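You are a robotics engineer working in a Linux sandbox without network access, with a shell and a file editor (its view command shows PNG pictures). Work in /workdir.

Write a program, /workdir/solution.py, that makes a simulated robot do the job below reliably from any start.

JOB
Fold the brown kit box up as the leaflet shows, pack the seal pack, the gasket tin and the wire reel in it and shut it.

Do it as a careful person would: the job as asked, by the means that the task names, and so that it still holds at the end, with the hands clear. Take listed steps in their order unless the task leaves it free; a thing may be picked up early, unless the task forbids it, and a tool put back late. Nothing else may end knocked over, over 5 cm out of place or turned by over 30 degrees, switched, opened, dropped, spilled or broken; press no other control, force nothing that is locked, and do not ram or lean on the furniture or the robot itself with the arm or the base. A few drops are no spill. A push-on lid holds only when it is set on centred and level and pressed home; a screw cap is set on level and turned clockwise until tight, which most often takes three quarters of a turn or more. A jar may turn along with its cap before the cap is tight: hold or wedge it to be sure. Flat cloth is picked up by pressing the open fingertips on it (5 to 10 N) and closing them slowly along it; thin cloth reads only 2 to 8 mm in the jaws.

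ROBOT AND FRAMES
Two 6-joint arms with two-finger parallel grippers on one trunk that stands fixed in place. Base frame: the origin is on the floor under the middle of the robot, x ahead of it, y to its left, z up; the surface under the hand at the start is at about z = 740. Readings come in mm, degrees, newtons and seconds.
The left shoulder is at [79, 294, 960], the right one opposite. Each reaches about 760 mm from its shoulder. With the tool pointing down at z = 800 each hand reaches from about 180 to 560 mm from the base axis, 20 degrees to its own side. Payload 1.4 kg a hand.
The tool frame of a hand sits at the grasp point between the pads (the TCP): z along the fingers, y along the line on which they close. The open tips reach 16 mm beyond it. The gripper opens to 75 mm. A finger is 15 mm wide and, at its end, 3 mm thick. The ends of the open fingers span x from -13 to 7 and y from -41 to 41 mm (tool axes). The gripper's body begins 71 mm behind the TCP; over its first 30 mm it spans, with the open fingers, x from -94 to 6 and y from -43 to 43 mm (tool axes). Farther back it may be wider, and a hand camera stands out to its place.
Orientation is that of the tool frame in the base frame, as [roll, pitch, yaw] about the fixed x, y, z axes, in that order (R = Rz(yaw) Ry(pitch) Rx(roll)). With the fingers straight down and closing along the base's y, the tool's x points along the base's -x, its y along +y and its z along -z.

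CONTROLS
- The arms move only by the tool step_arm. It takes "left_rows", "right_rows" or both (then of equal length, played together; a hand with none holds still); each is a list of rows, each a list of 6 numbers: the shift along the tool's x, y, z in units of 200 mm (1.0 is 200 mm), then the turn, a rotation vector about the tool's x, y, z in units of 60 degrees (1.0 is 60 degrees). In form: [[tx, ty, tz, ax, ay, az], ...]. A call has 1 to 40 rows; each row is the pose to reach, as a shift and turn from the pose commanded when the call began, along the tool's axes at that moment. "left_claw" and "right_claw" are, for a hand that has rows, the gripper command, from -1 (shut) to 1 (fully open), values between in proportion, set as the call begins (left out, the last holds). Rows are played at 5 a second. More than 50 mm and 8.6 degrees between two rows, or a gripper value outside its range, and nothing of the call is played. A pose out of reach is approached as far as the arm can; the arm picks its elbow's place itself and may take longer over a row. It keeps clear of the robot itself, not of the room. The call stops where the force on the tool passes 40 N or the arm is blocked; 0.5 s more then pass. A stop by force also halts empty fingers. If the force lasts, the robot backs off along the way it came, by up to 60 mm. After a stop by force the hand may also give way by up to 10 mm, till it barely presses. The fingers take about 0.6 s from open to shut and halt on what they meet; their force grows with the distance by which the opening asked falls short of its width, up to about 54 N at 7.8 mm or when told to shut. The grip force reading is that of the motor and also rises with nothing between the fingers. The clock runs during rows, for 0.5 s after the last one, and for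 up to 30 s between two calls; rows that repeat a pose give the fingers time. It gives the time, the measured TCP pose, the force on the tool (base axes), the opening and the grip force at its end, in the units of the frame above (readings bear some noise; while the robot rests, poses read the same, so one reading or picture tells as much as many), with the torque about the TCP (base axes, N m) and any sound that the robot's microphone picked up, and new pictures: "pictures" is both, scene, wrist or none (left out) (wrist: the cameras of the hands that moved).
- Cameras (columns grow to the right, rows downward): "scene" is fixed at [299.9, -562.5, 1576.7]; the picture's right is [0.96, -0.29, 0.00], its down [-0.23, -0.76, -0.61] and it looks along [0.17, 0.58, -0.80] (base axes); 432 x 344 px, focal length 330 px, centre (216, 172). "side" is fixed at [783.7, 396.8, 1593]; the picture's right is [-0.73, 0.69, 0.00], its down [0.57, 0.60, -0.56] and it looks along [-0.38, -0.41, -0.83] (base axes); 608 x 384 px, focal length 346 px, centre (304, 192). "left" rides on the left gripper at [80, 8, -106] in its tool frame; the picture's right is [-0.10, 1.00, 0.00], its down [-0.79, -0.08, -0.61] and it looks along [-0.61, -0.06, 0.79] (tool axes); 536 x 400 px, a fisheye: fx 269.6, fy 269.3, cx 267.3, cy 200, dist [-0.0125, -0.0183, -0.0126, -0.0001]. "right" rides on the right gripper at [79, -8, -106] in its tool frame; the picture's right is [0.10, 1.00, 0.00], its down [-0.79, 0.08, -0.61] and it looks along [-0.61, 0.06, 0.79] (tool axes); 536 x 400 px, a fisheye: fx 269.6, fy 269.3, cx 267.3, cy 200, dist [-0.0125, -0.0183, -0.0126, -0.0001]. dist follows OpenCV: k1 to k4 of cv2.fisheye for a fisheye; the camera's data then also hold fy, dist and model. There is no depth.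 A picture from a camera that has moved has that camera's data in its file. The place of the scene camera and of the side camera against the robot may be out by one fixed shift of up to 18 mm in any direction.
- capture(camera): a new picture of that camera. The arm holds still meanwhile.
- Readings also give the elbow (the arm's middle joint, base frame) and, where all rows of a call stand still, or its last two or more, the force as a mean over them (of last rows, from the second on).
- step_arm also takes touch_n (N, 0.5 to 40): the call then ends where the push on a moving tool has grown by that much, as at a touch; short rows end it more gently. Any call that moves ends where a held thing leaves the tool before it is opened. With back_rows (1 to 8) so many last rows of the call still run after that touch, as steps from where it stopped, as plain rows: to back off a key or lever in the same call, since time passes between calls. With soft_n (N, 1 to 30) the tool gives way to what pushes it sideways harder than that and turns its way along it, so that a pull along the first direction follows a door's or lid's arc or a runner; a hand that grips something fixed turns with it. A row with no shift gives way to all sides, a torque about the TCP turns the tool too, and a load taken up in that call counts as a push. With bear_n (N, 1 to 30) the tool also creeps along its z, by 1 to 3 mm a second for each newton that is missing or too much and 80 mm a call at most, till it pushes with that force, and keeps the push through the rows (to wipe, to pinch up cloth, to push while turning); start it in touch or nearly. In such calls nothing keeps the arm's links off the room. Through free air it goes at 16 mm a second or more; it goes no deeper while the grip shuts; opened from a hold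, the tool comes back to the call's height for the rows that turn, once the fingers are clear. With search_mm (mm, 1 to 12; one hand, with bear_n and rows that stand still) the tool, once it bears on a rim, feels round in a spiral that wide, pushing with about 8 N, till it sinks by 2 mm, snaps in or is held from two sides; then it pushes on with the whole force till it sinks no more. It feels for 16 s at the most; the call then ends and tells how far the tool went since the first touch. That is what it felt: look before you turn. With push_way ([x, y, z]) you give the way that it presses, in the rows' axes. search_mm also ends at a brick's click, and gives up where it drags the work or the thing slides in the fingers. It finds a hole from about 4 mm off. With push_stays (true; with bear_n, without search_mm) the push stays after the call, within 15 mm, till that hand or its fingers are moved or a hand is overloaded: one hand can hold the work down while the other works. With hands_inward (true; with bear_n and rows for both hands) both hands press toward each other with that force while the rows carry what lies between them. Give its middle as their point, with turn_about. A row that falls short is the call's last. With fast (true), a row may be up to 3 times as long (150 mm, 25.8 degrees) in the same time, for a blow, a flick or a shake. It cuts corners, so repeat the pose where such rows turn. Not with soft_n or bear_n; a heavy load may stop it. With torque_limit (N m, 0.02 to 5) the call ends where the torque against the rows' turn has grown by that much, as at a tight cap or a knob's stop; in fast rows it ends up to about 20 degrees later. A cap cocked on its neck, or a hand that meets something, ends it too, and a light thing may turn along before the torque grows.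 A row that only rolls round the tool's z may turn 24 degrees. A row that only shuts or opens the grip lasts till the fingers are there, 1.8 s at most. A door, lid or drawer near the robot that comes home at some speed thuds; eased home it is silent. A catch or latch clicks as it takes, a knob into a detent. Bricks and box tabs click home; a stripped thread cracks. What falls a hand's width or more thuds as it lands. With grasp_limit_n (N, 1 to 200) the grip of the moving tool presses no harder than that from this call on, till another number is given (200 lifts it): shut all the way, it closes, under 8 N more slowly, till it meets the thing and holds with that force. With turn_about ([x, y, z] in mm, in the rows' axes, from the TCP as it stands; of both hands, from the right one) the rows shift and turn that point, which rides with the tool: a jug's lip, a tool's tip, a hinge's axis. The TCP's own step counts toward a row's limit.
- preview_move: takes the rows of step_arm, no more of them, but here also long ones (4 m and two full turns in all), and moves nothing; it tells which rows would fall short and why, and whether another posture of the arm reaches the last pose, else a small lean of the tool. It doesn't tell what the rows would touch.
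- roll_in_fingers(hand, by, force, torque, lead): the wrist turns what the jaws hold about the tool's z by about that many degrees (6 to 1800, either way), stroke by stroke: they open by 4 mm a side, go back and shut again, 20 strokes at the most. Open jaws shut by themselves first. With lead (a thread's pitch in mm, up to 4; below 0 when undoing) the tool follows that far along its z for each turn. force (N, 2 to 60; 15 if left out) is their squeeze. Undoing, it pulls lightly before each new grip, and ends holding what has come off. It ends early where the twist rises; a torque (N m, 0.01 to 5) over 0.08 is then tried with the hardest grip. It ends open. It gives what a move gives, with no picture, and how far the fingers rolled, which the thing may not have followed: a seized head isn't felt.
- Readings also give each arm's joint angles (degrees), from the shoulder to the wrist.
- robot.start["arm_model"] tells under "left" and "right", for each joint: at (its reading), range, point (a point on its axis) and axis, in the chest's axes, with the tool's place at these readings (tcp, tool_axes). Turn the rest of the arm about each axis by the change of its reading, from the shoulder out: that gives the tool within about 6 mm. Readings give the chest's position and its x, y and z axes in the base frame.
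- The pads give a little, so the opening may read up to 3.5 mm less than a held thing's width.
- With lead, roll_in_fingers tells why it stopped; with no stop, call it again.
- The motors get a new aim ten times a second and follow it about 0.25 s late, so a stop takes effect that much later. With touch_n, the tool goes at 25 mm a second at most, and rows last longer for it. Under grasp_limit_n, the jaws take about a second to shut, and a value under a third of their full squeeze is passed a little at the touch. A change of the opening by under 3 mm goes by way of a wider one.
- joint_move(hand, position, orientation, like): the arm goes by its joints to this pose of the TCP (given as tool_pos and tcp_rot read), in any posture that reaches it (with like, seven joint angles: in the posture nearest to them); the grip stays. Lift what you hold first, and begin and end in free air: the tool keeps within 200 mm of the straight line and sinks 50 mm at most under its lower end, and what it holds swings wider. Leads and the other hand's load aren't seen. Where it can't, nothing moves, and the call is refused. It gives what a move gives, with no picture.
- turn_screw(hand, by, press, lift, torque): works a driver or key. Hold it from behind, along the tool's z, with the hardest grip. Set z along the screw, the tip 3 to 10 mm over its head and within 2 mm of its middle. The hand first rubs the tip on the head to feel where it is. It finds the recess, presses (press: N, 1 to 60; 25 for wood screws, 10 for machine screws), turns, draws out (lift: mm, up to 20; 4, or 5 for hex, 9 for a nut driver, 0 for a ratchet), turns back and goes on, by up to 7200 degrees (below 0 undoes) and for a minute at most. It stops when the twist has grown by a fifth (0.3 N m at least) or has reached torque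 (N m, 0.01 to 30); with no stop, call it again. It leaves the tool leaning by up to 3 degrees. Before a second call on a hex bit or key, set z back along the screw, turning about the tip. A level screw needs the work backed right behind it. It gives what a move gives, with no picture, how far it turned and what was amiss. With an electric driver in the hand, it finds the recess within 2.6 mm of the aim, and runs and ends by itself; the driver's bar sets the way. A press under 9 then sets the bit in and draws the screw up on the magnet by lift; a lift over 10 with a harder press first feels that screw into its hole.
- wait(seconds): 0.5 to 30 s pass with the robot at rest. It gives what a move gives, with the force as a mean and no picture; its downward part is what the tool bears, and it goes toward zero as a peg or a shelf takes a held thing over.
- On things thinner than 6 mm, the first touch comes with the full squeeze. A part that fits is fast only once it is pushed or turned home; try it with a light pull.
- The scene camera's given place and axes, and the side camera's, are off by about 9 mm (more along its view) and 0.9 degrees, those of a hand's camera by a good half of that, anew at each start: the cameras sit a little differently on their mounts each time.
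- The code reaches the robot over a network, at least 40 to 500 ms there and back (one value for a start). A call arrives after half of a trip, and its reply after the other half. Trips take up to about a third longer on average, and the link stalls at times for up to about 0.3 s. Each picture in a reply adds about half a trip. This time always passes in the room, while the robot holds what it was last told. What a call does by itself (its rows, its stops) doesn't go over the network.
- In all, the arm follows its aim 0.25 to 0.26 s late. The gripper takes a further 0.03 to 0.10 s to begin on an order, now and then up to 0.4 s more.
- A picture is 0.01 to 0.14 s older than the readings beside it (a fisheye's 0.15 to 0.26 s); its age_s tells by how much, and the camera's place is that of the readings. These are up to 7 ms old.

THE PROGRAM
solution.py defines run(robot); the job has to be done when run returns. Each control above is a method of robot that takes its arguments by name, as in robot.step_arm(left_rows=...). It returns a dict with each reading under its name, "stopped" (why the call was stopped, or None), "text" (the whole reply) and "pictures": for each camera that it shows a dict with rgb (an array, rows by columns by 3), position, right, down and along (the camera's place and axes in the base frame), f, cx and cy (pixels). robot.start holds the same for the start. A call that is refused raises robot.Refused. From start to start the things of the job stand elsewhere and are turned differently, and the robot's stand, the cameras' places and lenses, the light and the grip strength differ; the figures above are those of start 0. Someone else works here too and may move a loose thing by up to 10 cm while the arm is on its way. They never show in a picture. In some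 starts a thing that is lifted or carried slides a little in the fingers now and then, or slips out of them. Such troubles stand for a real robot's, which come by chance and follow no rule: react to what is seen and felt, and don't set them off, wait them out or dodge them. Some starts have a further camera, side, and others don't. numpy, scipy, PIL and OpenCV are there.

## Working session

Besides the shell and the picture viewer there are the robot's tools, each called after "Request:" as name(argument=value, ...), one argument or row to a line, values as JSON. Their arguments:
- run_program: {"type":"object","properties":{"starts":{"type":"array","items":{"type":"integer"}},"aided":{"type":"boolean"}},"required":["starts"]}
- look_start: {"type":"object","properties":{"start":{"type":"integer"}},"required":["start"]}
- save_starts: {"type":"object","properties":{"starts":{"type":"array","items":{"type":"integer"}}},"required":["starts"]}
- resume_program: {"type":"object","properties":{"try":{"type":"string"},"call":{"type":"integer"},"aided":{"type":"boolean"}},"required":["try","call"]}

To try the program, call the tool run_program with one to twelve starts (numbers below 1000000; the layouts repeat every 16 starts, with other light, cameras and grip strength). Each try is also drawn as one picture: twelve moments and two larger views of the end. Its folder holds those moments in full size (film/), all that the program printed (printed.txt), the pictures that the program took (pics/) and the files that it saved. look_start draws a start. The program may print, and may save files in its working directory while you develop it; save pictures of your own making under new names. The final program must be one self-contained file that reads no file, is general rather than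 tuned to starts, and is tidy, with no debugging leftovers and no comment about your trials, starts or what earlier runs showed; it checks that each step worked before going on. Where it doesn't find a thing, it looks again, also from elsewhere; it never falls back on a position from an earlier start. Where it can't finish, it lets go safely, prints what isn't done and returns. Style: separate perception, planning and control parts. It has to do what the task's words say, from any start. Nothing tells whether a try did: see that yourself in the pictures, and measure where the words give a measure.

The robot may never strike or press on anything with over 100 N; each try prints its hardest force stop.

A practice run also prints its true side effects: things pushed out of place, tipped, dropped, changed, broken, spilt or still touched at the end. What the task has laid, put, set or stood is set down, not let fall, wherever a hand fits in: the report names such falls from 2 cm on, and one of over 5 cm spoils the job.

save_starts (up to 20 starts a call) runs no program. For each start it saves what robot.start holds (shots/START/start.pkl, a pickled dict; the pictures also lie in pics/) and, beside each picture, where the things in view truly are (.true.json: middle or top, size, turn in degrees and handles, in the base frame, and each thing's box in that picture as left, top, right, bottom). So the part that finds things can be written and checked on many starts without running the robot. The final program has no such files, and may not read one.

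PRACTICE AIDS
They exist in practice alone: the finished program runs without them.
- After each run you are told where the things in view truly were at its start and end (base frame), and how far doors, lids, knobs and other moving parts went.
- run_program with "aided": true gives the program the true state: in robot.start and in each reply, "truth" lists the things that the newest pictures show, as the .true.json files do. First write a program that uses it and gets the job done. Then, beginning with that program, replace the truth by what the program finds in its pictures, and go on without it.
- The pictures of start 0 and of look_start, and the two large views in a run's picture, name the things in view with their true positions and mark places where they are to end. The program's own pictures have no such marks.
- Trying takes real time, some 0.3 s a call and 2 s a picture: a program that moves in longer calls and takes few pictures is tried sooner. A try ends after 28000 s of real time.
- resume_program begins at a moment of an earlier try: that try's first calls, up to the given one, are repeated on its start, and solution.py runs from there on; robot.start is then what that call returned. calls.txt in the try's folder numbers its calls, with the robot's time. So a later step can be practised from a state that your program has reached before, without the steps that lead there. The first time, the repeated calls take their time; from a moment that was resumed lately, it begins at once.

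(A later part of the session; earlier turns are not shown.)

Request:
run_program(
  starts=[1,6,7,9,15,4,13,14],
  aided=true,
)

```text
start 1: the program ran to its end; ended at 1154 s after 485 calls; force stops 0; side effects: none; picture: runs/064_start1/film.png
truly, at the start (base frame, mm): brown kit box middle [488.0, -76.0, 741.0], turned 176.0 degrees; seal pack middle [503.0, 232.0, 750.0], turned 154.0 degrees; brown kit box inside top [488.0, -78.0, 743.0], turned 176.0 degrees; gasket tin middle [624.0, 199.0, 749.0], turned 80.0 degrees; wire reel middle [545.0, -496.0, 749.0], turned -138.0 degrees; brown kit box right back ear middle [369.0, -174.0, 741.0], turned to 0.0 degrees (shut 90.0, open 0.0); brown kit box right side middle [377.0, -68.0, 741.0], turned to 0.0 degrees (shut 90.0, open 0.0); diaphragm middle [470.0, 525.0, 751.0], turned -90.0 degrees; brown kit box right lid wing middle [372.0, -279.0, 741.0], turned to 0.0 degrees (shut 90.0, open 0.0); ring nut middle [425.0, 620.0, 748.0], turned -90.0 degrees; brown kit box back wall middle [480.0, -182.0, 741.0], turned to -0.0 degrees (shut 90.0, open 0.0); brown kit box right front ear middle [385.0, 39.0, 741.0], turned to -0.0 degrees (shut 90.0, open 0.0); scrap tray middle [530.0, 385.0, 752.0], turned -90.0 degrees; brown kit box lid middle [473.0, -283.0, 741.0], turned to 0.0 degrees (shut 90.0, open 0.0); brown kit box front wall middle [495.0, 30.0, 741.0], turned to -0.0 degrees (shut 90.0, open 0.0); brown kit box wall top middle [497.0, 58.0, 741.0], turned to -0.0 degrees (shut 90.0, open 0.0)
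truly, at the end (base frame, mm): brown kit box middle [464.0, 42.0, 741.0], turned -179.0 degrees; seal pack middle [434.0, 66.0, 753.0], turned -179.0 degrees; brown kit box inside top [464.0, 40.0, 743.0], turned -179.0 degrees; gasket tin middle [502.0, 72.0, 752.0], turned -175.0 degrees; brown kit box wall top middle [462.0, 120.0, 791.0], turned to 80.4 degrees (shut 90.0, open 0.0); brown kit box left front ear middle [519.0, 121.0, 766.0], turned to 89.6 degrees (shut 90.0, open 0.0); brown kit box front wall middle [462.0, 123.0, 766.0], turned to 89.5 degrees (shut 90.0, open 0.0); brown kit box inner wall middle [462.0, 116.0, 767.0], turned to 98.7 degrees (shut 90.0, open 0.0); brown kit box lid flap middle [462.0, 112.0, 764.0], turned to 84.9 degrees (shut 90.0, open 0.0); brown kit box lid middle [464.0, 35.0, 787.0], turned to 94.8 degrees (shut 90.0, open 0.0); brown kit box right front ear middle [404.0, 119.0, 766.0], turned to 89.6 degrees (shut 90.0, open 0.0); brown kit box left lid wing middle [545.0, 39.0, 768.0], turned to 90.8 degrees (shut 90.0, open 0.0); brown kit box left side middle [550.0, 43.0, 766.0], turned to 89.7 degrees (shut 90.0, open 0.0); brown kit box right back ear middle [406.0, -38.0, 766.0], turned to 89.8 degrees (shut 90.0, open 0.0); brown kit box back wall middle [465.0, -41.0, 766.0], turned to 87.6 degrees (shut 90.0, open 0.0); brown kit box left back ear middle [524.0, -35.0, 766.0], turned to 89.7 degrees (shut 90.0, open 0.0)
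truly, parts that move: brown kit box right back ear turns from 90 (shut) to 0 (open) degrees: 0 at the start, 0 to 153.7 on the way, 89.8 at the end; brown kit box right side turns from 90 (shut) to 0 (open) degrees: 0 at the start, -0.1 to 133.2 on the way, 88.7 at the end; brown kit box right lid wing turns from 90 (shut) to 0 (open) degrees: 0 at the start, 0 to 148.5 on the way, 88 at the end; brown kit box back wall turns from 90 (shut) to 0 (open) degrees: -0 at the start, -3 to 90.5 on the way, 87.6 at the end; brown kit box right front ear turns from 90 (shut) to 0 (open) degrees: -0 at the start, -0 to 146.8 on the way, 89.6 at the end; brown kit box lid turns from 90 (shut) to 0 (open) degrees: 0 at the start, 0 to 94.8 on the way, 94.8 at the end; brown kit box front wall turns from 90 (shut) to 0 (open) degrees: -0 at the start, -2.7 to 93.9 on the way, 89.5 at the end; brown kit box wall top turns from 90 (shut) to 0 (open) degrees: -0 at the start, -0 to 98.7 on the way, 80.4 at the end
reached 13

start 6: the program ran to its end; ended at 1036 s after 461 calls; force stops 0; side effects: none; picture: runs/064_start6/film.png
truly, at the start (base frame, mm): brown kit box middle [422.0, -48.0, 741.0], turned -167.0 degrees; seal pack middle [295.0, 268.0, 750.0], turned -109.0 degrees; brown kit box inside top [423.0, -50.0, 743.0], turned -167.0 degrees; gasket tin middle [499.0, 295.0, 749.0], turned 12.0 degrees; wire reel middle [388.0, -380.0, 749.0], turned 29.0 degrees; brown kit box right back ear middle [339.0, -177.0, 741.0], turned to 0.0 degrees (shut 90.0, open 0.0); brown kit box inner wall middle [385.0, 109.0, 741.0], turned to 0.0 degrees (shut 90.0, open 0.0); brown kit box wall top middle [391.0, 82.0, 741.0], turned to -0.0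 degrees (shut 90.0, open 0.0); brown kit box right lid wing middle [373.0, -276.0, 741.0], turned to 0.0 degrees (shut 90.0, open 0.0); brown kit box back wall middle [447.0, -151.0, 741.0], turned to -0.0 degrees (shut 90.0, open 0.0); brown kit box right side middle [314.0, -74.0, 741.0], turned to 0.0 degrees (shut 90.0, open 0.0); brown kit box front wall middle [398.0, 55.0, 741.0], turned to -0.0 degrees (shut 90.0, open 0.0); brown kit box lid middle [471.0, -250.0, 741.0], turned to 0.0 degrees (shut 90.0, open 0.0); brown kit box right front ear middle [289.0, 31.0, 741.0], turned to -0.0 degrees (shut 90.0, open 0.0); brown kit box left front ear middle [505.0, 82.0, 741.0], turned to -0.0 degrees (shut 90.0, open 0.0); brown kit box left back ear middle [555.0, -125.0, 741.0], turned to 0.0 degrees (shut 90.0, open 0.0)
truly, at the end (base frame, mm): brown kit box middle [420.0, 33.0, 741.0], turned -177.0 degrees; seal pack middle [382.0, 58.0, 753.0], turned -177.0 degrees; brown kit box inside top [420.0, 31.0, 743.0], turned -177.0 degrees; gasket tin middle [453.0, 66.0, 752.0], turned -123.0 degrees; wire reel middle [433.0, -3.0, 752.0], turned 133.0 degrees; brown kit box wall top middle [416.0, 111.0, 791.0], turned to 80.8 degrees (shut 90.0, open 0.0); brown kit box left front ear middle [473.0, 114.0, 766.0], turned to 89.6 degrees (shut 90.0, open 0.0); brown kit box inner wall middle [416.0, 108.0, 767.0], turned to 98.3 degrees (shut 90.0, open 0.0); brown kit box front wall middle [416.0, 115.0, 766.0], turned to 89.5 degrees (shut 90.0, open 0.0); brown kit box lid flap middle [416.0, 103.0, 764.0], turned to 85.1 degrees (shut 90.0, open 0.0); brown kit box lid middle [420.0, 26.0, 787.0], turned to 94.6 degrees (shut 90.0, open 0.0); brown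 kit box right front ear middle [359.0, 109.0, 766.0], turned to 89.6 degrees (shut 90.0, open 0.0); brown kit box left lid wing middle [502.0, 32.0, 768.0], turned to 90.7 degrees (shut 90.0, open 0.0); brown kit box left side middle [506.0, 37.0, 766.0], turned to 89.7 degrees (shut 90.0, open 0.0); brown kit box right back ear middle [365.0, -48.0, 766.0], turned to 89.8 degrees (shut 90.0, open 0.0); brown kit box back wall middle [424.0, -49.0, 766.0], turned to 87.6 degrees (shut 90.0, open 0.0)
truly, parts that move: brown kit box right back ear turns from 90 (shut) to 0 (open) degrees: 0 at the start, -1 to 152 on the way, 89.8 at the end; brown kit box inner wall turns from 90 (shut) to 0 (open) degrees: 0 at the start, 0 to 108 on the way, 98.3 at the end; brown kit box wall top turns from 90 (shut) to 0 (open) degrees: -0 at the start, -0 to 98.2 on the way, 80.8 at the end; brown kit box right lid wing turns from 90 (shut) to 0 (open) degrees: 0 at the start, 0 to 149.8 on the way, 88.6 at the end; brown kit box back wall turns from 90 (shut) to 0 (open) degrees: -0 at the start, -0.3 to 90.5 on the way, 87.6 at the end; brown kit box right side turns from 90 (shut) to 0 (open) degrees: 0 at the start, 0 to 134.4 on the way, 88.7 at the end; brown kit box front wall turns from 90 (shut) to 0 (open) degrees: -0 at the start, -2.9 to 94.1 on the way, 89.5 at the end; brown kit box lid turns from 90 (shut) to 0 (open) degrees: 0 at the start, 0 to 94.6 on the way, 94.6 at the end
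reached 13

start 7: the program ran to its end; ended at 1287 s after 462 calls; force stops 0; side effects: none; picture: runs/064_start7/film.png
truly, at the start (base frame, mm): brown kit box middle [448.0, 60.0, 741.0], turned -160.0 degrees; seal pack middle [352.0, 328.0, 750.0], turned 34.0 degrees; brown kit box inside top [448.0, 58.0, 743.0], turned -160.0 degrees; gasket tin middle [470.0, 310.0, 749.0], turned -148.0 degrees; wire reel middle [490.0, -326.0, 749.0], turned 119.0 degrees; brown kit box inner wall middle [392.0, 211.0, 741.0], turned to 0.0 degrees (shut 90.0, open 0.0); brown kit box wall top middle [401.0, 185.0, 741.0], turned to -0.0 degrees (shut 90.0, open 0.0); brown kit box right front ear middle [306.0, 122.0, 741.0], turned to -0.0 degrees (shut 90.0, open 0.0); brown kit box front wall middle [411.0, 159.0, 741.0], turned to -0.0 degrees (shut 90.0, open 0.0); brown kit box right side middle [344.0, 21.0, 741.0], turned to 0.0 degrees (shut 90.0, open 0.0); brown kit box right back ear middle [380.0, -78.0, 741.0], turned to 0.0 degrees (shut 90.0, open 0.0); brown kit box left front ear middle [515.0, 199.0, 741.0], turned to -0.0 degrees (shut 90.0, open 0.0); brown kit box right lid wing middle [426.0, -173.0, 741.0], turned to 0.0 degrees (shut 90.0, open 0.0); brown kit box back wall middle [485.0, -40.0, 741.0], turned to -0.0 degrees (shut 90.0, open 0.0); scrap tray middle [430.0, 485.0, 752.0], turned -90.0 degrees; brown kit box left side middle [552.0, 98.0, 741.0], turned to 0.0 degrees (shut 90.0, open 0.0)
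truly, at the end (base frame, mm): brown kit box middle [437.0, 37.0, 741.0], turned 180.0 degrees; brown kit box inside top [437.0, 35.0, 743.0], turned 180.0 degrees; gasket tin middle [476.0, 67.0, 752.0], turned -27.0 degrees; wire reel middle [449.0, -1.0, 752.0], turned -144.0 degrees; brown kit box wall top middle [437.0, 116.0, 791.0], turned to 80.9 degrees (shut 90.0, open 0.0); brown kit box front wall middle [437.0, 119.0, 766.0], turned to 89.5 degrees (shut 90.0, open 0.0); brown kit box inner wall middle [437.0, 112.0, 767.0], turned to 98.2 degrees (shut 90.0, open 0.0); brown kit box left front ear middle [495.0, 115.0, 766.0], turned to 89.6 degrees (shut 90.0, open 0.0); brown kit box lid flap middle [437.0, 107.0, 765.0], turned to 85.4 degrees (shut 90.0, open 0.0); brown kit box right front ear middle [380.0, 116.0, 766.0], turned to 89.6 degrees (shut 90.0, open 0.0); brown kit box lid middle [437.0, 30.0, 788.0], turned to 94.4 degrees (shut 90.0, open 0.0); brown kit box left lid wing middle [518.0, 32.0, 769.0], turned to 91.3 degrees (shut 90.0, open 0.0); brown kit box left side middle [523.0, 37.0, 766.0], turned to 89.9 degrees (shut 90.0, open 0.0); brown kit box back wall middle [437.0, -46.0, 766.0], turned to 87.6 degrees (shut 90.0, open 0.0); brown kit box right back ear middle [377.0, -41.0, 766.0], turned to 89.5 degrees (shut 90.0, open 0.0); brown kit box right lid wing middle [355.0, 33.0, 769.0], turned to 91.5 degrees (shut 90.0, open 0.0)
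truly, parts that move: brown kit box inner wall turns from 90 (shut) to 0 (open) degrees: 0 at the start, 0 to 108.4 on the way, 98.2 at the end; brown kit box wall top turns from 90 (shut) to 0 (open) degrees: -0 at the start, -0 to 98.6 on the way, 80.9 at the end; brown kit box right front ear turns from 90 (shut) to 0 (open) degrees: -0 at the start, -0 to 146.9 on the way, 89.6 at the end; brown kit box front wall turns from 90 (shut) to 0 (open) degrees: -0 at the start, -0.1 to 94 on the way, 89.5 at the end; brown kit box right side turns from 90 (shut) to 0 (open) degrees: 0 at the start, 0 to 133.6 on the way, 88.7 at the end; brown kit box right back ear turns from 90 (shut) to 0 (open) degrees: 0 at the start, -0.1 to 155 on the way, 89.5 at the end; brown kit box left front ear turns from 90 (shut) to 0 (open) degrees: -0 at the start, -1.3 to 147.9 on the way, 89.6 at the end; brown kit box right lid wing turns from 90 (shut) to 0 (open) degrees: 0 at the start, 0 to 154.6 on the way, 91.5 at the end
reached 13

start 9: the program ran to its end; ended at 1183 s after 507 calls; force stops 0; side effects: none; picture: runs/064_start9/film.png
truly, at the start (base frame, mm): brown kit box middle [459.0, 9.0, 741.0], turned 172.0 degrees; seal pack middle [366.0, 333.0, 750.0], turned 47.0 degrees; brown kit box inside top [459.0, 8.0, 743.0], turned 172.0 degrees; gasket tin middle [537.0, 332.0, 749.0], turned -178.0 degrees; wire reel middle [438.0, -338.0, 749.0], turned -62.0 degrees; brown kit box right front ear middle [365.0, 131.0, 741.0], turned to -0.0 degrees (shut 90.0, open 0.0); brown kit box right back ear middle [334.0, -80.0, 741.0], turned to 0.0 degrees (shut 90.0, open 0.0); brown kit box right side middle [349.0, 25.0, 741.0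], turned to 0.0 degrees (shut 90.0, open 0.0); brown kit box right lid wing middle [329.0, -185.0, 741.0], turned to 0.0 degrees (shut 90.0, open 0.0); brown kit box wall top middle [479.0, 142.0, 741.0], turned to -0.0 degrees (shut 90.0, open 0.0); brown kit box front wall middle [475.0, 114.0, 741.0], turned to -0.0 degrees (shut 90.0, open 0.0); brown kit box inner wall middle [483.0, 169.0, 741.0], turned to 0.0 degrees (shut 90.0, open 0.0); brown kit box back wall middle [444.0, -96.0, 741.0], turned to -0.0 degrees (shut 90.0, open 0.0); brown kit box lid middle [430.0, -196.0, 741.0], turned to 0.0 degrees (shut 90.0, open 0.0); brown kit box lid flap middle [416.0, -291.0, 741.0], turned to 0.0 degrees (shut 90.0, open 0.0); brown kit box left front ear middle [585.0, 100.0, 741.0], turned to -0.0 degrees (shut 90.0, open 0.0)
truly, at the end (base frame, mm): brown kit box middle [433.0, 36.0, 741.0], turned 176.0 degrees; seal pack middle [399.0, 63.0, 753.0], turned -4.0 degrees; brown kit box inside top [432.0, 34.0, 743.0], turned 176.0 degrees; gasket tin middle [472.0, 67.0, 752.0], turned 129.0 degrees; wire reel middle [443.0, -2.0, 752.0], turned 1.0 degrees; brown kit box wall top middle [438.0, 114.0, 791.0], turned to 80.5 degrees (shut 90.0, open 0.0); brown kit box front wall middle [438.0, 118.0, 766.0], turned to 89.5 degrees (shut 90.0, open 0.0); brown kit box inner wall middle [437.0, 111.0, 767.0], turned to 98.7 degrees (shut 90.0, open 0.0); brown kit box left front ear middle [495.0, 110.0, 766.0], turned to 89.6 degrees (shut 90.0, open 0.0); brown kit box lid flap middle [437.0, 106.0, 764.0], turned to 85.1 degrees (shut 90.0, open 0.0); brown kit box right front ear middle [380.0, 118.0, 766.0], turned to 89.6 degrees (shut 90.0,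 open 0.0); brown kit box lid middle [432.0, 29.0, 787.0], turned to 94.5 degrees (shut 90.0, open 0.0); brown kit box left lid wing middle [513.0, 26.0, 768.0], turned to 91.7 degrees (shut 90.0, open 0.0); brown kit box left side middle [519.0, 30.0, 766.0], turned to 89.6 degrees (shut 90.0, open 0.0); brown kit box back wall middle [427.0, -46.0, 766.0], turned to 87.9 degrees (shut 90.0, open 0.0); brown kit box right back ear middle [368.0, -38.0, 766.0], turned to 90.4 degrees (shut 90.0, open 0.0)
truly, parts that move: brown kit box right front ear turns from 90 (shut) to 0 (open) degrees: -0 at the start, -1.1 to 145.9 on the way, 89.6 at the end; brown kit box right back ear turns from 90 (shut) to 0 (open) degrees: 0 at the start, -1.2 to 155.2 on the way, 90.4 at the end; brown kit box right side turns from 90 (shut) to 0 (open) degrees: 0 at the start, 0 to 134.8 on the way, 88.7 at the end; brown kit box right lid wing turns from 90 (shut) to 0 (open) degrees: 0 at the start, 0 to 152.5 on the way, 89.9 at the end; brown kit box wall top turns from 90 (shut) to 0 (open) degrees: -0 at the start, -0 to 96.2 on the way, 80.5 at the end; brown kit box front wall turns from 90 (shut) to 0 (open) degrees: -0 at the start, -0.1 to 93.8 on the way, 89.5 at the end; brown kit box inner wall turns from 90 (shut) to 0 (open) degrees: 0 at the start, 0 to 108.7 on the way, 98.7 at the end; brown kit box back wall turns from 90 (shut) to 0 (open) degrees: -0 at the start, -3 to 90.5 on the way, 87.9 at the end
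reached 13

start 15: the program ran to its end; ended at 1190 s after 443 calls; force stops 0; side effects: none; picture: runs/064_start15/film.png
truly, at the start (base frame, mm): brown kit box middle [343.0, 107.0, 741.0], turned 165.0 degrees; seal pack middle [313.0, 372.0, 750.0], turned 19.0 degrees; brown kit box inside top [343.0, 106.0, 743.0], turned 165.0 degrees; gasket tin middle [515.0, 379.0, 749.0], turned -76.0 degrees; wire reel middle [254.0, -435.0, 749.0], turned -21.0 degrees; brown kit box back wall middle [316.0, 4.0, 741.0], turned to -0.0 degrees (shut 90.0, open 0.0); brown kit box right front ear middle [263.0, 240.0, 741.0], turned to -0.0 degrees (shut 90.0, open 0.0); brown kit box wall top middle [378.0, 237.0, 741.0], turned to -0.0 degrees (shut 90.0, open 0.0); brown kit box front wall middle [370.0, 210.0, 741.0], turned to -0.0 degrees (shut 90.0, open 0.0); brown kit box right back ear middle [209.0, 33.0, 741.0], turned to 0.0 degrees (shut 90.0, open 0.0); brown kit box inner wall middle [385.0, 263.0, 741.0], turned to -0.0 degrees (shut 90.0, open 0.0); brown kit box lid middle [290.0, -93.0, 741.0], turned to 0.0 degrees (shut 90.0, open 0.0); brown kit box right lid wing middle [192.0, -70.0, 741.0], turned to 0.0 degrees (shut 90.0, open 0.0); brown kit box right side middle [236.0, 136.0, 741.0], turned to 0.0 degrees (shut 90.0, open 0.0); brown kit box left back ear middle [423.0, -23.0, 741.0], turned to 0.0 degrees (shut 90.0, open 0.0); brown kit box left lid wing middle [387.0, -122.0, 741.0], turned to 0.0 degrees (shut 90.0, open 0.0)
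truly, at the end (base frame, mm): brown kit box middle [418.0, 25.0, 741.0], turned 174.0 degrees; seal pack middle [384.0, 55.0, 753.0], turned -5.0 degrees; brown kit box inside top [417.0, 23.0, 743.0], turned 174.0 degrees; gasket tin middle [460.0, 55.0, 752.0], turned -101.0 degrees; wire reel middle [421.0, -13.0, 752.0], turned 93.0 degrees; brown kit box wall top middle [425.0, 103.0, 791.0], turned to 81.0 degrees (shut 90.0, open 0.0); brown kit box front wall middle [425.0, 106.0, 766.0], turned to 89.5 degrees (shut 90.0, open 0.0); brown kit box inner wall middle [425.0, 99.0, 767.0], turned to 98.0 degrees (shut 90.0, open 0.0); brown kit box left front ear middle [482.0, 97.0, 766.0], turned to 89.6 degrees (shut 90.0, open 0.0); brown kit box lid flap middle [424.0, 95.0, 765.0], turned to 85.3 degrees (shut 90.0, open 0.0); brown kit box right front ear middle [368.0, 109.0, 766.0], turned to 89.6 degrees (shut 90.0, open 0.0); brown kit box lid middle [417.0, 18.0, 788.0], turned to 94.5 degrees (shut 90.0, open 0.0); brown kit box left lid wing middle [498.0, 13.0, 769.0], turned to 91.1 degrees (shut 90.0, open 0.0); brown kit box left side middle [504.0, 17.0, 766.0], turned to 89.7 degrees (shut 90.0, open 0.0); brown kit box back wall middle [410.0, -57.0, 766.0], turned to 87.6 degrees (shut 90.0, open 0.0); brown kit box right back ear middle [351.0, -47.0, 766.0], turned to 90.2 degrees (shut 90.0, open 0.0)
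truly, parts that move: brown kit box back wall turns from 90 (shut) to 0 (open) degrees: -0 at the start, -0.1 to 90.6 on the way, 87.6 at the end; brown kit box right front ear turns from 90 (shut) to 0 (open) degrees: -0 at the start, -1 to 147.6 on the way, 89.6 at the end; brown kit box wall top turns from 90 (shut) to 0 (open) degrees: -0 at the start, -0 to 98.5 on the way, 81 at the end; brown kit box front wall turns from 90 (shut) to 0 (open) degrees: -0 at the start, -0.4 to 93.5 on the way, 89.5 at the end; brown kit box right back ear turns from 90 (shut) to 0 (open) degrees: 0 at the start, -1 to 154.1 on the way, 90.2 at the end; brown kit box inner wall turns from 90 (shut) to 0 (open) degrees: -0 at the start, -0 to 108.9 on the way, 98 at the end; brown kit box lid turns from 90 (shut) to 0 (open) degrees: 0 at the start, 0 to 94.5 on the way, 94.5 at the end; brown kit box right lid wing turns from 90 (shut) to 0 (open) degrees: 0 at the start, 0 to 153.5 on the way, 90.9 at the end
reached 13

start 4: the program ran to its end; ended at 983 s after 346 calls; force stops 3, the hardest at 40 N; side effects: none; picture: runs/064_start4/film.png
truly, at the start (base frame, mm): brown kit box middle [385.0, 93.0, 741.0], turned -169.0 degrees; seal pack middle [265.0, 358.0, 750.0], turned 80.0 degrees; brown kit box inside top [385.0, 91.0, 743.0], turned -169.0 degrees; gasket tin middle [521.0, 286.0, 749.0], turned 124.0 degrees; wire reel middle [289.0, -296.0, 749.0], turned 158.0 degrees; brown kit box right back ear middle [295.0, -31.0, 741.0], turned to 0.0 degrees (shut 90.0, open 0.0); brown kit box right side middle [276.0, 73.0, 741.0], turned to 0.0 degrees (shut 90.0, open 0.0); brown kit box right lid wing middle [325.0, -132.0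, 741.0], turned to 0.0 degrees (shut 90.0, open 0.0); brown kit box back wall middle [405.0, -11.0, 741.0], turned to -0.0 degrees (shut 90.0, open 0.0); brown kit box inner wall middle [355.0, 252.0, 741.0], turned to 0.0 degrees (shut 90.0, open 0.0); brown kit box wall top middle [360.0, 225.0, 741.0], turned to -0.0 degrees (shut 90.0, open 0.0); brown kit box front wall middle [365.0, 198.0, 741.0], turned to -0.0 degrees (shut 90.0, open 0.0); brown kit box right front ear middle [256.0, 178.0, 741.0], turned to -0.0 degrees (shut 90.0, open 0.0); brown kit box lid middle [423.0, -111.0, 741.0], turned to 0.0 degrees (shut 90.0, open 0.0); brown kit box left front ear middle [474.0, 219.0, 741.0], turned to -0.0 degrees (shut 90.0, open 0.0); brown kit box left back ear middle [514.0, 10.0, 741.0], turned to 0.0 degrees (shut 90.0, open 0.0)
truly, at the end (base frame, mm): brown kit box middle [425.0, 43.0, 741.0], turned -177.0 degrees; seal pack middle [265.0, 358.0, 750.0], turned 80.0 degrees; brown kit box inside top [425.0, 42.0, 743.0], turned -177.0 degrees; gasket tin middle [521.0, 286.0, 749.0], turned 124.0 degrees; wire reel middle [280.0, -350.0, 749.0], turned 158.0 degrees; brown kit box lid flap middle [436.0, -165.0, 919.0], turned to -5.2 degrees (shut 90.0, open 0.0); brown kit box right lid wing middle [351.0, -106.0, 848.0], turned to 91.0 degrees (shut 90.0, open 0.0); brown kit box right back ear middle [370.0, -39.0, 767.0], turned to 88.2 degrees (shut 90.0, open 0.0); brown kit box right side middle [338.0, 39.0, 766.0], turned to 88.8 degrees (shut 90.0, open 0.0); brown kit box lid middle [433.0, -116.0, 836.0], turned to 26.7 degrees (shut 90.0, open 0.0); brown kit box back wall middle [430.0, -59.0, 755.0], turned to 33.9 degrees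 (shut 90.0, open 0.0); brown kit box right front ear middle [363.0, 119.0, 767.0], turned to 89.6 degrees (shut 90.0, open 0.0); brown kit box wall top middle [421.0, 122.0, 791.0], turned to 81.1 degrees (shut 90.0, open 0.0); brown kit box left back ear middle [488.0, -33.0, 766.0], turned to 88.3 degrees (shut 90.0, open 0.0); brown kit box inner wall middle [421.0, 118.0, 767.0], turned to 97.9 degrees (shut 90.0, open 0.0); brown kit box front wall middle [421.0, 125.0, 766.0], turned to 89.5 degrees (shut 90.0, open 0.0)
truly, parts that move: brown kit box right back ear turns from 90 (shut) to 0 (open) degrees: 0 at the start, -3.1 to 155 on the way, 88.2 at the end; brown kit box right side turns from 90 (shut) to 0 (open) degrees: 0 at the start, 0 to 134.8 on the way, 88.8 at the end; brown kit box right lid wing turns from 90 (shut) to 0 (open) degrees: 0 at the start, 0 to 153.1 on the way, 91 at the end; brown kit box back wall turns from 90 (shut) to 0 (open) degrees: -0 at the start, -4.6 to 73.2 on the way, 33.9 at the end; brown kit box inner wall turns from 90 (shut) to 0 (open) degrees: 0 at the start, 0 to 109.8 on the way, 97.9 at the end; brown kit box wall top turns from 90 (shut) to 0 (open) degrees: -0 at the start, -0 to 98.4 on the way, 81.1 at the end; brown kit box front wall turns from 90 (shut) to 0 (open) degrees: -0 at the start, -0.1 to 93.9 on the way, 89.5 at the end; brown kit box right front ear turns from 90 (shut) to 0 (open) degrees: -0 at the start, -1.1 to 141 on the way, 89.6 at the end
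reached 9

start 13: the program ran to its end; ended at 1125 s after 435 calls; force stops 0; side effects: none; picture: runs/064_start13/film.png
truly, at the start (base frame, mm): brown kit box middle [422.0, 47.0, 741.0], turned 166.0 degrees; seal pack middle [370.0, 352.0, 750.0], turned 1.0 degrees; brown kit box inside top [421.0, 45.0, 743.0], turned 166.0 degrees; gasket tin middle [512.0, 305.0, 749.0], turned 82.0 degrees; wire reel middle [478.0, -500.0, 749.0], turned -43.0 degrees; brown kit box right back ear middle [289.0, -29.0, 741.0], turned to 0.0 degrees (shut 90.0, open 0.0); brown kit box right lid wing middle [273.0, -133.0, 741.0], turned to 0.0 degrees (shut 90.0, open 0.0); brown kit box back wall middle [396.0, -56.0, 741.0], turned to -0.0 degrees (shut 90.0, open 0.0); brown kit box lid middle [372.0, -154.0, 741.0], turned to -0.0 degrees (shut 90.0, open 0.0); brown kit box right side middle [314.0, 74.0, 741.0], turned to -0.0 degrees (shut 90.0, open 0.0); brown kit box lid flap middle [349.0, -248.0, 741.0], turned to 0.0 degrees (shut 90.0, open 0.0); brown kit box left lid wing middle [469.0, -182.0, 741.0], turned to 0.0 degrees (shut 90.0, open 0.0); brown kit box left back ear middle [504.0, -82.0, 741.0], turned to 0.0 degrees (shut 90.0, open 0.0); brown kit box left side middle [530.0, 20.0, 741.0], turned to 0.0 degrees (shut 90.0, open 0.0); brown kit box right front ear middle [340.0, 178.0, 741.0], turned to -0.0 degrees (shut 90.0, open 0.0); brown kit box front wall middle [447.0, 150.0, 741.0], turned to -0.0 degrees (shut 90.0, open 0.0)
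truly, at the end (base frame, mm): brown kit box middle [422.0, 50.0, 741.0], turned 176.0 degrees; seal pack middle [388.0, 78.0, 753.0], turned -4.0 degrees; brown kit box inside top [422.0, 48.0, 743.0], turned 176.0 degrees; gasket tin middle [461.0, 78.0, 752.0], turned 38.0 degrees; wire reel middle [430.0, 15.0, 752.0], turned -6.0 degrees; brown kit box wall top middle [427.0, 128.0, 791.0], turned to 80.9 degrees (shut 90.0, open 0.0); brown kit box front wall middle [427.0, 132.0, 766.0], turned to 89.5 degrees (shut 90.0, open 0.0); brown kit box inner wall middle [427.0, 124.0, 767.0], turned to 98.2 degrees (shut 90.0, open 0.0); brown kit box lid flap middle [426.0, 120.0, 766.0], turned to 85.5 degrees (shut 90.0, open 0.0); brown kit box right front ear middle [370.0, 132.0, 766.0], turned to 89.6 degrees (shut 90.0, open 0.0); brown kit box lid middle [421.0, 43.0, 788.0], turned to 94.2 degrees (shut 90.0, open 0.0); brown kit box left lid wing middle [503.0, 40.0, 769.0], turned to 90.7 degrees (shut 90.0, open 0.0); brown kit box left side middle [508.0, 44.0, 766.0], turned to 89.8 degrees (shut 90.0, open 0.0); brown kit box back wall middle [416.0, -33.0, 766.0], turned to 87.5 degrees (shut 90.0, open 0.0); brown kit box right back ear middle [358.0, -25.0, 766.0], turned to 89.4 degrees (shut 90.0, open 0.0); brown kit box right lid wing middle [340.0, 51.0, 769.0], turned to 90.4 degrees (shut 90.0, open 0.0)
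truly, parts that move: brown kit box right back ear turns from 90 (shut) to 0 (open) degrees: 0 at the start, -1.8 to 154.5 on the way, 89.4 at the end; brown kit box right lid wing turns from 90 (shut) to 0 (open) degrees: 0 at the start, 0 to 153.3 on the way, 90.4 at the end; brown kit box back wall turns from 90 (shut) to 0 (open) degrees: -0 at the start, -2.1 to 90.5 on the way, 87.5 at the end; brown kit box lid turns from 90 (shut) to 0 (open) degrees: -0 at the start, -0.1 to 94.2 on the way, 94.2 at the end; brown kit box right side turns from 90 (shut) to 0 (open) degrees: -0 at the start, -0 to 134.7 on the way, 88.7 at the end; brown kit box lid flap turns from 90 (shut) to 0 (open) degrees: 0 at the start, -16.9 to 114.2 on the way, 85.5 at the end; brown kit box left lid wing turns from 90 (shut) to 0 (open) degrees: 0 at the start, 0 to 153.3 on the way, 90.7 at the end; brown kit box left back ear turns from 90 (shut) to 0 (open) degrees: 0 at the start, -1.7 to 155 on the way, 89.4 at the end
reached 13

start 14: the program ran to its end; ended at 1133 s after 493 calls; force stops 0; side effects: none; picture: runs/064_start14/film.png
truly, at the start (base frame, mm): brown kit box middle [472.0, -63.0, 741.0], turned 157.0 degrees; seal pack middle [557.0, 231.0, 750.0], turned -156.0 degrees; brown kit box inside top [471.0, -64.0, 743.0], turned 157.0 degrees; gasket tin middle [431.0, 255.0, 749.0], turned -125.0 degrees; wire reel middle [315.0, -421.0, 749.0], turned 131.0 degrees; brown kit box right lid wing middle [296.0, -217.0, 741.0], turned to 0.0 degrees (shut 90.0, open 0.0); brown kit box right back ear middle [328.0, -116.0, 741.0], turned to 0.0 degrees (shut 90.0, open 0.0); brown kit box right side middle [369.0, -19.0,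 741.0], turned to 0.0 degrees (shut 90.0, open 0.0); brown kit box right front ear middle [411.0, 80.0, 741.0], turned to -0.0 degrees (shut 90.0, open 0.0); brown kit box lid middle [391.0, -253.0, 741.0], turned to 0.0 degrees (shut 90.0, open 0.0); brown kit box back wall middle [430.0, -160.0, 741.0], turned to -0.0 degrees (shut 90.0, open 0.0); brown kit box lid flap middle [353.0, -342.0, 741.0], turned to 0.0 degrees (shut 90.0, open 0.0); brown kit box front wall middle [513.0, 35.0, 741.0], turned to -0.0 degrees (shut 90.0, open 0.0); brown kit box wall top middle [524.0, 61.0, 741.0], turned to -0.0 degrees (shut 90.0, open 0.0); brown kit box left lid wing middle [482.0, -296.0, 741.0], turned to 0.0 degrees (shut 90.0, open 0.0); brown kit box inner wall middle [535.0, 86.0, 741.0], turned to 0.0 degrees (shut 90.0, open 0.0)
truly, at the end (base frame, mm): brown kit box middle [445.0, 39.0, 741.0], turned -178.0 degrees; seal pack middle [412.0, 63.0, 753.0], turned -178.0 degrees; brown kit box inside top [446.0, 37.0, 743.0], turned -178.0 degrees; gasket tin middle [485.0, 71.0, 752.0], turned 57.0 degrees; wire reel middle [457.0, -2.0, 752.0], turned 111.0 degrees; brown kit box wall top middle [443.0, 117.0, 791.0], turned to 80.6 degrees (shut 90.0, open 0.0); brown kit box left front ear middle [501.0, 119.0, 766.0], turned to 89.6 degrees (shut 90.0, open 0.0); brown kit box inner wall middle [443.0, 114.0, 767.0], turned to 98.5 degrees (shut 90.0, open 0.0); brown kit box front wall middle [443.0, 121.0, 766.0], turned to 89.5 degrees (shut 90.0, open 0.0); brown kit box lid flap middle [444.0, 109.0, 764.0], turned to 85.2 degrees (shut 90.0, open 0.0); brown kit box lid middle [446.0, 32.0, 787.0], turned to 94.6 degrees (shut 90.0, open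 0.0); brown kit box right front ear middle [386.0, 116.0, 766.0], turned to 89.6 degrees (shut 90.0, open 0.0); brown kit box left lid wing middle [527.0, 37.0, 768.0], turned to 91.7 degrees (shut 90.0, open 0.0); brown kit box left side middle [532.0, 41.0, 766.0], turned to 89.7 degrees (shut 90.0, open 0.0); brown kit box right back ear middle [389.0, -41.0, 766.0], turned to 90.4 degrees (shut 90.0, open 0.0); brown kit box back wall middle [448.0, -44.0, 766.0], turned to 87.8 degrees (shut 90.0, open 0.0)
truly, parts that move: brown kit box right lid wing turns from 90 (shut) to 0 (open) degrees: 0 at the start, 0 to 152.9 on the way, 90 at the end; brown kit box right back ear turns from 90 (shut) to 0 (open) degrees: 0 at the start, -3 to 154.5 on the way, 90.4 at the end; brown kit box right side turns from 90 (shut) to 0 (open) degrees: 0 at the start, 0 to 134.4 on the way, 89.7 at the end; brown kit box right front ear turns from 90 (shut) to 0 (open) degrees: -0 at the start, -0.4 to 142.1 on the way, 89.6 at the end; brown kit box lid turns from 90 (shut) to 0 (open) degrees: 0 at the start, -0.1 to 94.6 on the way, 94.6 at the end; brown kit box back wall turns from 90 (shut) to 0 (open) degrees: -0 at the start, -3.9 to 90.5 on the way, 87.8 at the end; brown kit box lid flap turns from 90 (shut) to 0 (open) degrees: 0 at the start, -16.2 to 114.2 on the way, 85.2 at the end; brown kit box front wall turns from 90 (shut) to 0 (open) degrees: -0 at the start, -0.1 to 93.7 on the way, 89.5 at the end
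reached 13
```

```bash
cd /workdir; for s in 1 6 7 9 15 13 14; do echo "--- $s"; grep -v '^  T[0-9]' runs/064_start$s/dev.txt | grep -E 'MISHAP|GAP|anchor|#|FAILED' | cut -c1-200; done; echo; sed -n '/== 7/,$p' runs/064_start4/dev.txt | cut -c1-220
```

```text
--- 1
  MISHAP ('the inner wall does not lie against the front wall',) ['lock_front:1810', 'g:2281', 'attempt:2021', 'improve:2030']
  # 314 ['heard: click, click']
--- 6
  # 274 ['heard: click, click']
  MISHAP ('the pinch missed',) ['pinch:1682', 'fold_wing:1851', 'attempt:2021', 'improve:2030']
--- 7
  # 269 ['heard: click, click']
  MISHAP ('the item is not there',) ['approach:1980', 'move:1947', 'handle:2045', 'pack:2125']
--- 9
  # 30 ['stopped in row 5 (right hand): the held thing left the tool; the commanded pose is now the measured one']
  MISHAP ('stopped in row 5 (right hand): the held thing left the tool; the commanded pose is now the measured one',) ['play:1504', 'travel:1455', 'travel:2246', 'move:1957']
  # 31 ['stopped in row 7 (right hand): the force on the tool changed by as much as was asked; the commanded pose now l']
  MISHAP ("stopped in row 7 (right hand): the force on the tool changed by as much as was asked; the commanded pose now lies on the row's line, as far along as the tool got",) ['play:1504', 'follow:14
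  anchor left [0.7 0.2] [0.4 0.2] False
  anchor right [5.2 0.6] [1.2 0.3] False
  # 311 ['heard: click, click']
  GAP 352 right [13.2  3.4]
  # 413 ['stopped in row 40 (left hand): the held thing left the tool; the commanded pose is now the measured one']
  MISHAP ('stopped in row 40 (left hand): the held thing left the tool; the commanded pose is now the measured one',) ['play:1504', 'travel:1455', 'travel:2246', 'move:1957']
  # 414 ['stopped in row 14 (left hand): the force on the tool changed by as much as was asked; the commanded pose now l']
  MISHAP ("stopped in row 14 (left hand): the force on the tool changed by as much as was asked; the commanded pose now lies on the row's line, as far along as the tool got",) ['play:1504', 'follow:14
  anchor left [3.7 0.8] [2.8 0.5] False
  anchor right [1.7 0.1] [0.9 0.2] False
--- 15
  # 258 ['heard: click, click']
--- 13
  # 248 ['heard: click, click']
--- 14
  GAP 21 left [8.4 0.9]
  # 225 ['stopped in row 1 (right hand): the held thing left the tool; the commanded pose is now the measured one']
  MISHAP ('stopped in row 1 (right hand): the held thing left the tool; the commanded pose is now the measured one',) ['play:1504', 'follow:1432', 'crease_front:1787', 'attempt:2021']
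  anchor right [1.8 0.7] [1.7 0.7] False
  anchor left [6.7 2.1] [3.3 0.5] False
  MISHAP ('the inner wall does not lie against the front wall',) ['lock_front:1810', 'g:2281', 'attempt:2021', 'improve:2030']
  # 288 ['heard: click, click']
  # 319 ['stopped in row 12 (right hand): the held thing left the tool; the commanded pose is now the measured one']
  MISHAP ('stopped in row 12 (right hand): the held thing left the tool; the commanded pose is now the measured one',) ['play:1504', 'follow:1432', 'fold_wing:1852', 'attempt:2021']
  anchor right [1.6 0.8] [1.4 0.4] False
  anchor left [8.1 2.3] [2.  0.3] False
  # 421 ['stopped in row 1 (right hand): the held thing left the tool; the commanded pose is now the measured one']
  MISHAP ('stopped in row 1 (right hand): the held thing left the tool; the commanded pose is now the measured one',) ['play:1504', 'travel:1455', 'travel:2246', 'move:1957']
  # 422 ['stopped in row 14 (right hand): the force on the tool changed by as much as was asked; the commanded pose now ']
  MISHAP ("stopped in row 14 (right hand): the force on the tool changed by as much as was asked; the commanded pose now lies on the row's line, as far along as the tool got",) ['play:1504', 'follow:1
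  anchor right [1.  0.6] [0.3 0.3] False
  anchor left [0.7 0.2] [0.7 0.2] False
  MISHAP ('the flap does not go in',) ['tuck_flap:1925', 'shut:1880', 'g:2281', 'attempt:2021']

== 7 lock the inner wall call 245 real 945
  T0 [248] lock_front FW90 WT98 IW30 nFE92 nS90 d [0. 0. 0.] z0 L [32. 70. 28.] w52 F[-0. -0.  4.] R [-10. -41.  -4.] w0 F[-2. -0. 20.]
  T1 [250] squeeze FW90 WT97 IW60 nFE90 nS90 d [0. 0. 0.] z0 L [32. 73. 18.] w23 F[-2.  1.  1.] R [-10. -41.  -4.] w0 F[-1.  0. 20.]
  T2 [252] squeeze FW90 WT70 IW110 nFE90 nS88 d [0. 0. 0.] z0 L [32. 78. 21.] w9 F[1. 0. 1.] R [-10. -41.  -4.] w0 F[-2. -1. 22.]
  T3 [254] squeeze FW90 WT71 IW109 nFE90 nS88 d [0. 0. 0.] z0 L [32. 77. 21.] w9 F[-1. -0.  1.] R [-10. -41.  -4.] w0 F[-2. -0. 22.]
  T4 [257] press_tabs FW90 WT71 IW109 nFE90 nS88 d [0. 0. 0.] z0 L [32. 78. 21.] w9 F[0. 0. 0.] R [-48.  87.  61.] w0 F[-0. -1.  1.]
  T5 [259] press_tabs FW90 WT79 IW101 nFE90 nS89 d [0. 0. 0.] z1 L [32. 79. 19.] w9 F[-0.  1.  4.] R [-50.  86.  55.] w0 F[-1. -2.  8.]
  # 261 ['heard: click, click']
  T6 [261] press_tabs FW90 WT81 IW99 nFE90 nS89 d [0. 0. 0.] z1 L [32. 80. 19.] w9 F[-0. -1. 11.] R [-52.  86.  52.] w0 F[ 0. -2. 13.]
  T7 [263] press_tabs FW90 WT81 IW99 nFE90 nS89 d [0. 0. 0.] z1 L [32. 78. 20.] w9 F[-0.  1. -0.] R [-51.  10.  70.] w0 F[ 1.  0. -1.]
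  T8 [265] lock_front FW90 WT81 IW98 nFE90 nS89 d [0. 0. 0.] z0 L [32. 79. 19.] w46 F[ 1. -0.  0.] R [-51.  10.  69.] w0 F[-0.  0. -1.]
  T9 [267] lock_front FW90 WT81 IW98 nFE90 nS89 d [0. 0. 0.] z0 L [31. 79. 76.] w46 F[-0.  0.  0.] R [-51.  10.  70.] w0 F[ 0.  0. -0.]
[272] t743 n2 q0.82 at 414,22,-3.4 err -7.7,-19.1,-3.4 FW=88/90 WT=70/81 IW=101/98 nS=88/89 nFE=85/90 fS=91/90 fFE=86/90 fBE=89/82
== 8 raise the back wall call 272 real 1042
[286] t792 n2 q0.74 at 417,24,-1.8 err -8.2,-17.2,-2.8 BW=31/34 LID=30/27 FL=-4/-4
== 9 fold the wings call 286 real 1102
[301] t846 n2 q0.69 at 418,23,-1.9 err -6.8,-17.6,-2.9 BW=31/nan LID=30/26 nW=87/91
  GAP 302 right [30.3  7.8]
  # 304 ['stopped in row 6 (right hand): the force on the tool passed its limit at 40 N (the readings are from after the']
  MISHAP ('stopped in row 6 (right hand): the force on the tool passed its limit at 40 N (the readings are from after the stop); the commanded pose is now the measured one',) ['play:1504', 'follow:1432', 'fold_wing:1850'
  anchor left [7.3 2. ] [3.1 0.4] False
  anchor right [10.6  3. ] [1.4 0.3] False
[316] t889 n4 q0.75 at 417,27,-0.2 err -8.3,-17.8,-3.2 BW=33/34 LID=29/27 fW=2/0
  GAP 317 right [31.1 12. ]
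  # 319 ['right hand out of reach, approached as far as the arm can: row 3 (row 3: joint 4 at its end (1 is at the shoul', 'stopped in row 4 (right hand): the arm was blocked; the commanded pose is now the measured one']
  MISHAP ('stopped in row 4 (right hand): the arm was blocked; the commanded pose is now the measured one',) ['play:1504', 'follow:1432', 'fold_wing:1850', 'attempt:2021']
  # 321 ['stopped in row 6 (right hand): the force on the tool passed its limit at 40 N (the readings are from after the']
  MISHAP ('stopped in row 6 (right hand): the force on the tool passed its limit at 40 N (the readings are from after the stop); the commanded pose is now the measured one',) ['play:1504', 'follow:1432', 'withdraw:1474',
  anchor left [3.3 0.6] [1.7 0.4] False
  anchor right [13.7  1.5] [2.7 0.2] False
[331] t936 n4 q0.74 at 416,26,-0.3 err -8.5,-18.3,-3.3 BW=32/34 LID=29/27 fW=2/0
  GAP 332 right [41.3 15.1]
  # 334 ['right hand out of reach, approached as far as the arm can: row 3 (row 3: joint 4 at its end (1 is at the shoul', 'stopped in row 4 (right hand): the force on the tool passed its limit at 40 N (the readings are 
  MISHAP ('stopped in row 4 (right hand): the force on the tool passed its limit at 40 N (the readings are from after the stop); the commanded pose is now the measured one',) ['play:1504', 'follow:1432', 'fold_wing:1850'
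  # 336 ['stopped in row 6 (right hand): the arm was blocked; the commanded pose is now the measured one']
  MISHAP ('stopped in row 6 (right hand): the arm was blocked; the commanded pose is now the measured one',) ['play:1504', 'follow:1432', 'withdraw:1474', 'pinned:1675']
  anchor left [3.6 0.7] [3.2 0.7] False
  anchor right [10.1  0.9] [2.4 0.3] False
[346] t981 n4 q0.74 at 416,25,-0.3 err -8.6,-18.0,-3.3 BW=32/34 LID=29/27 fW=2/0
('FAILED', Failed('it did not work in 3 tries'))
== end 9 call 346 clock 981 real 1324
```

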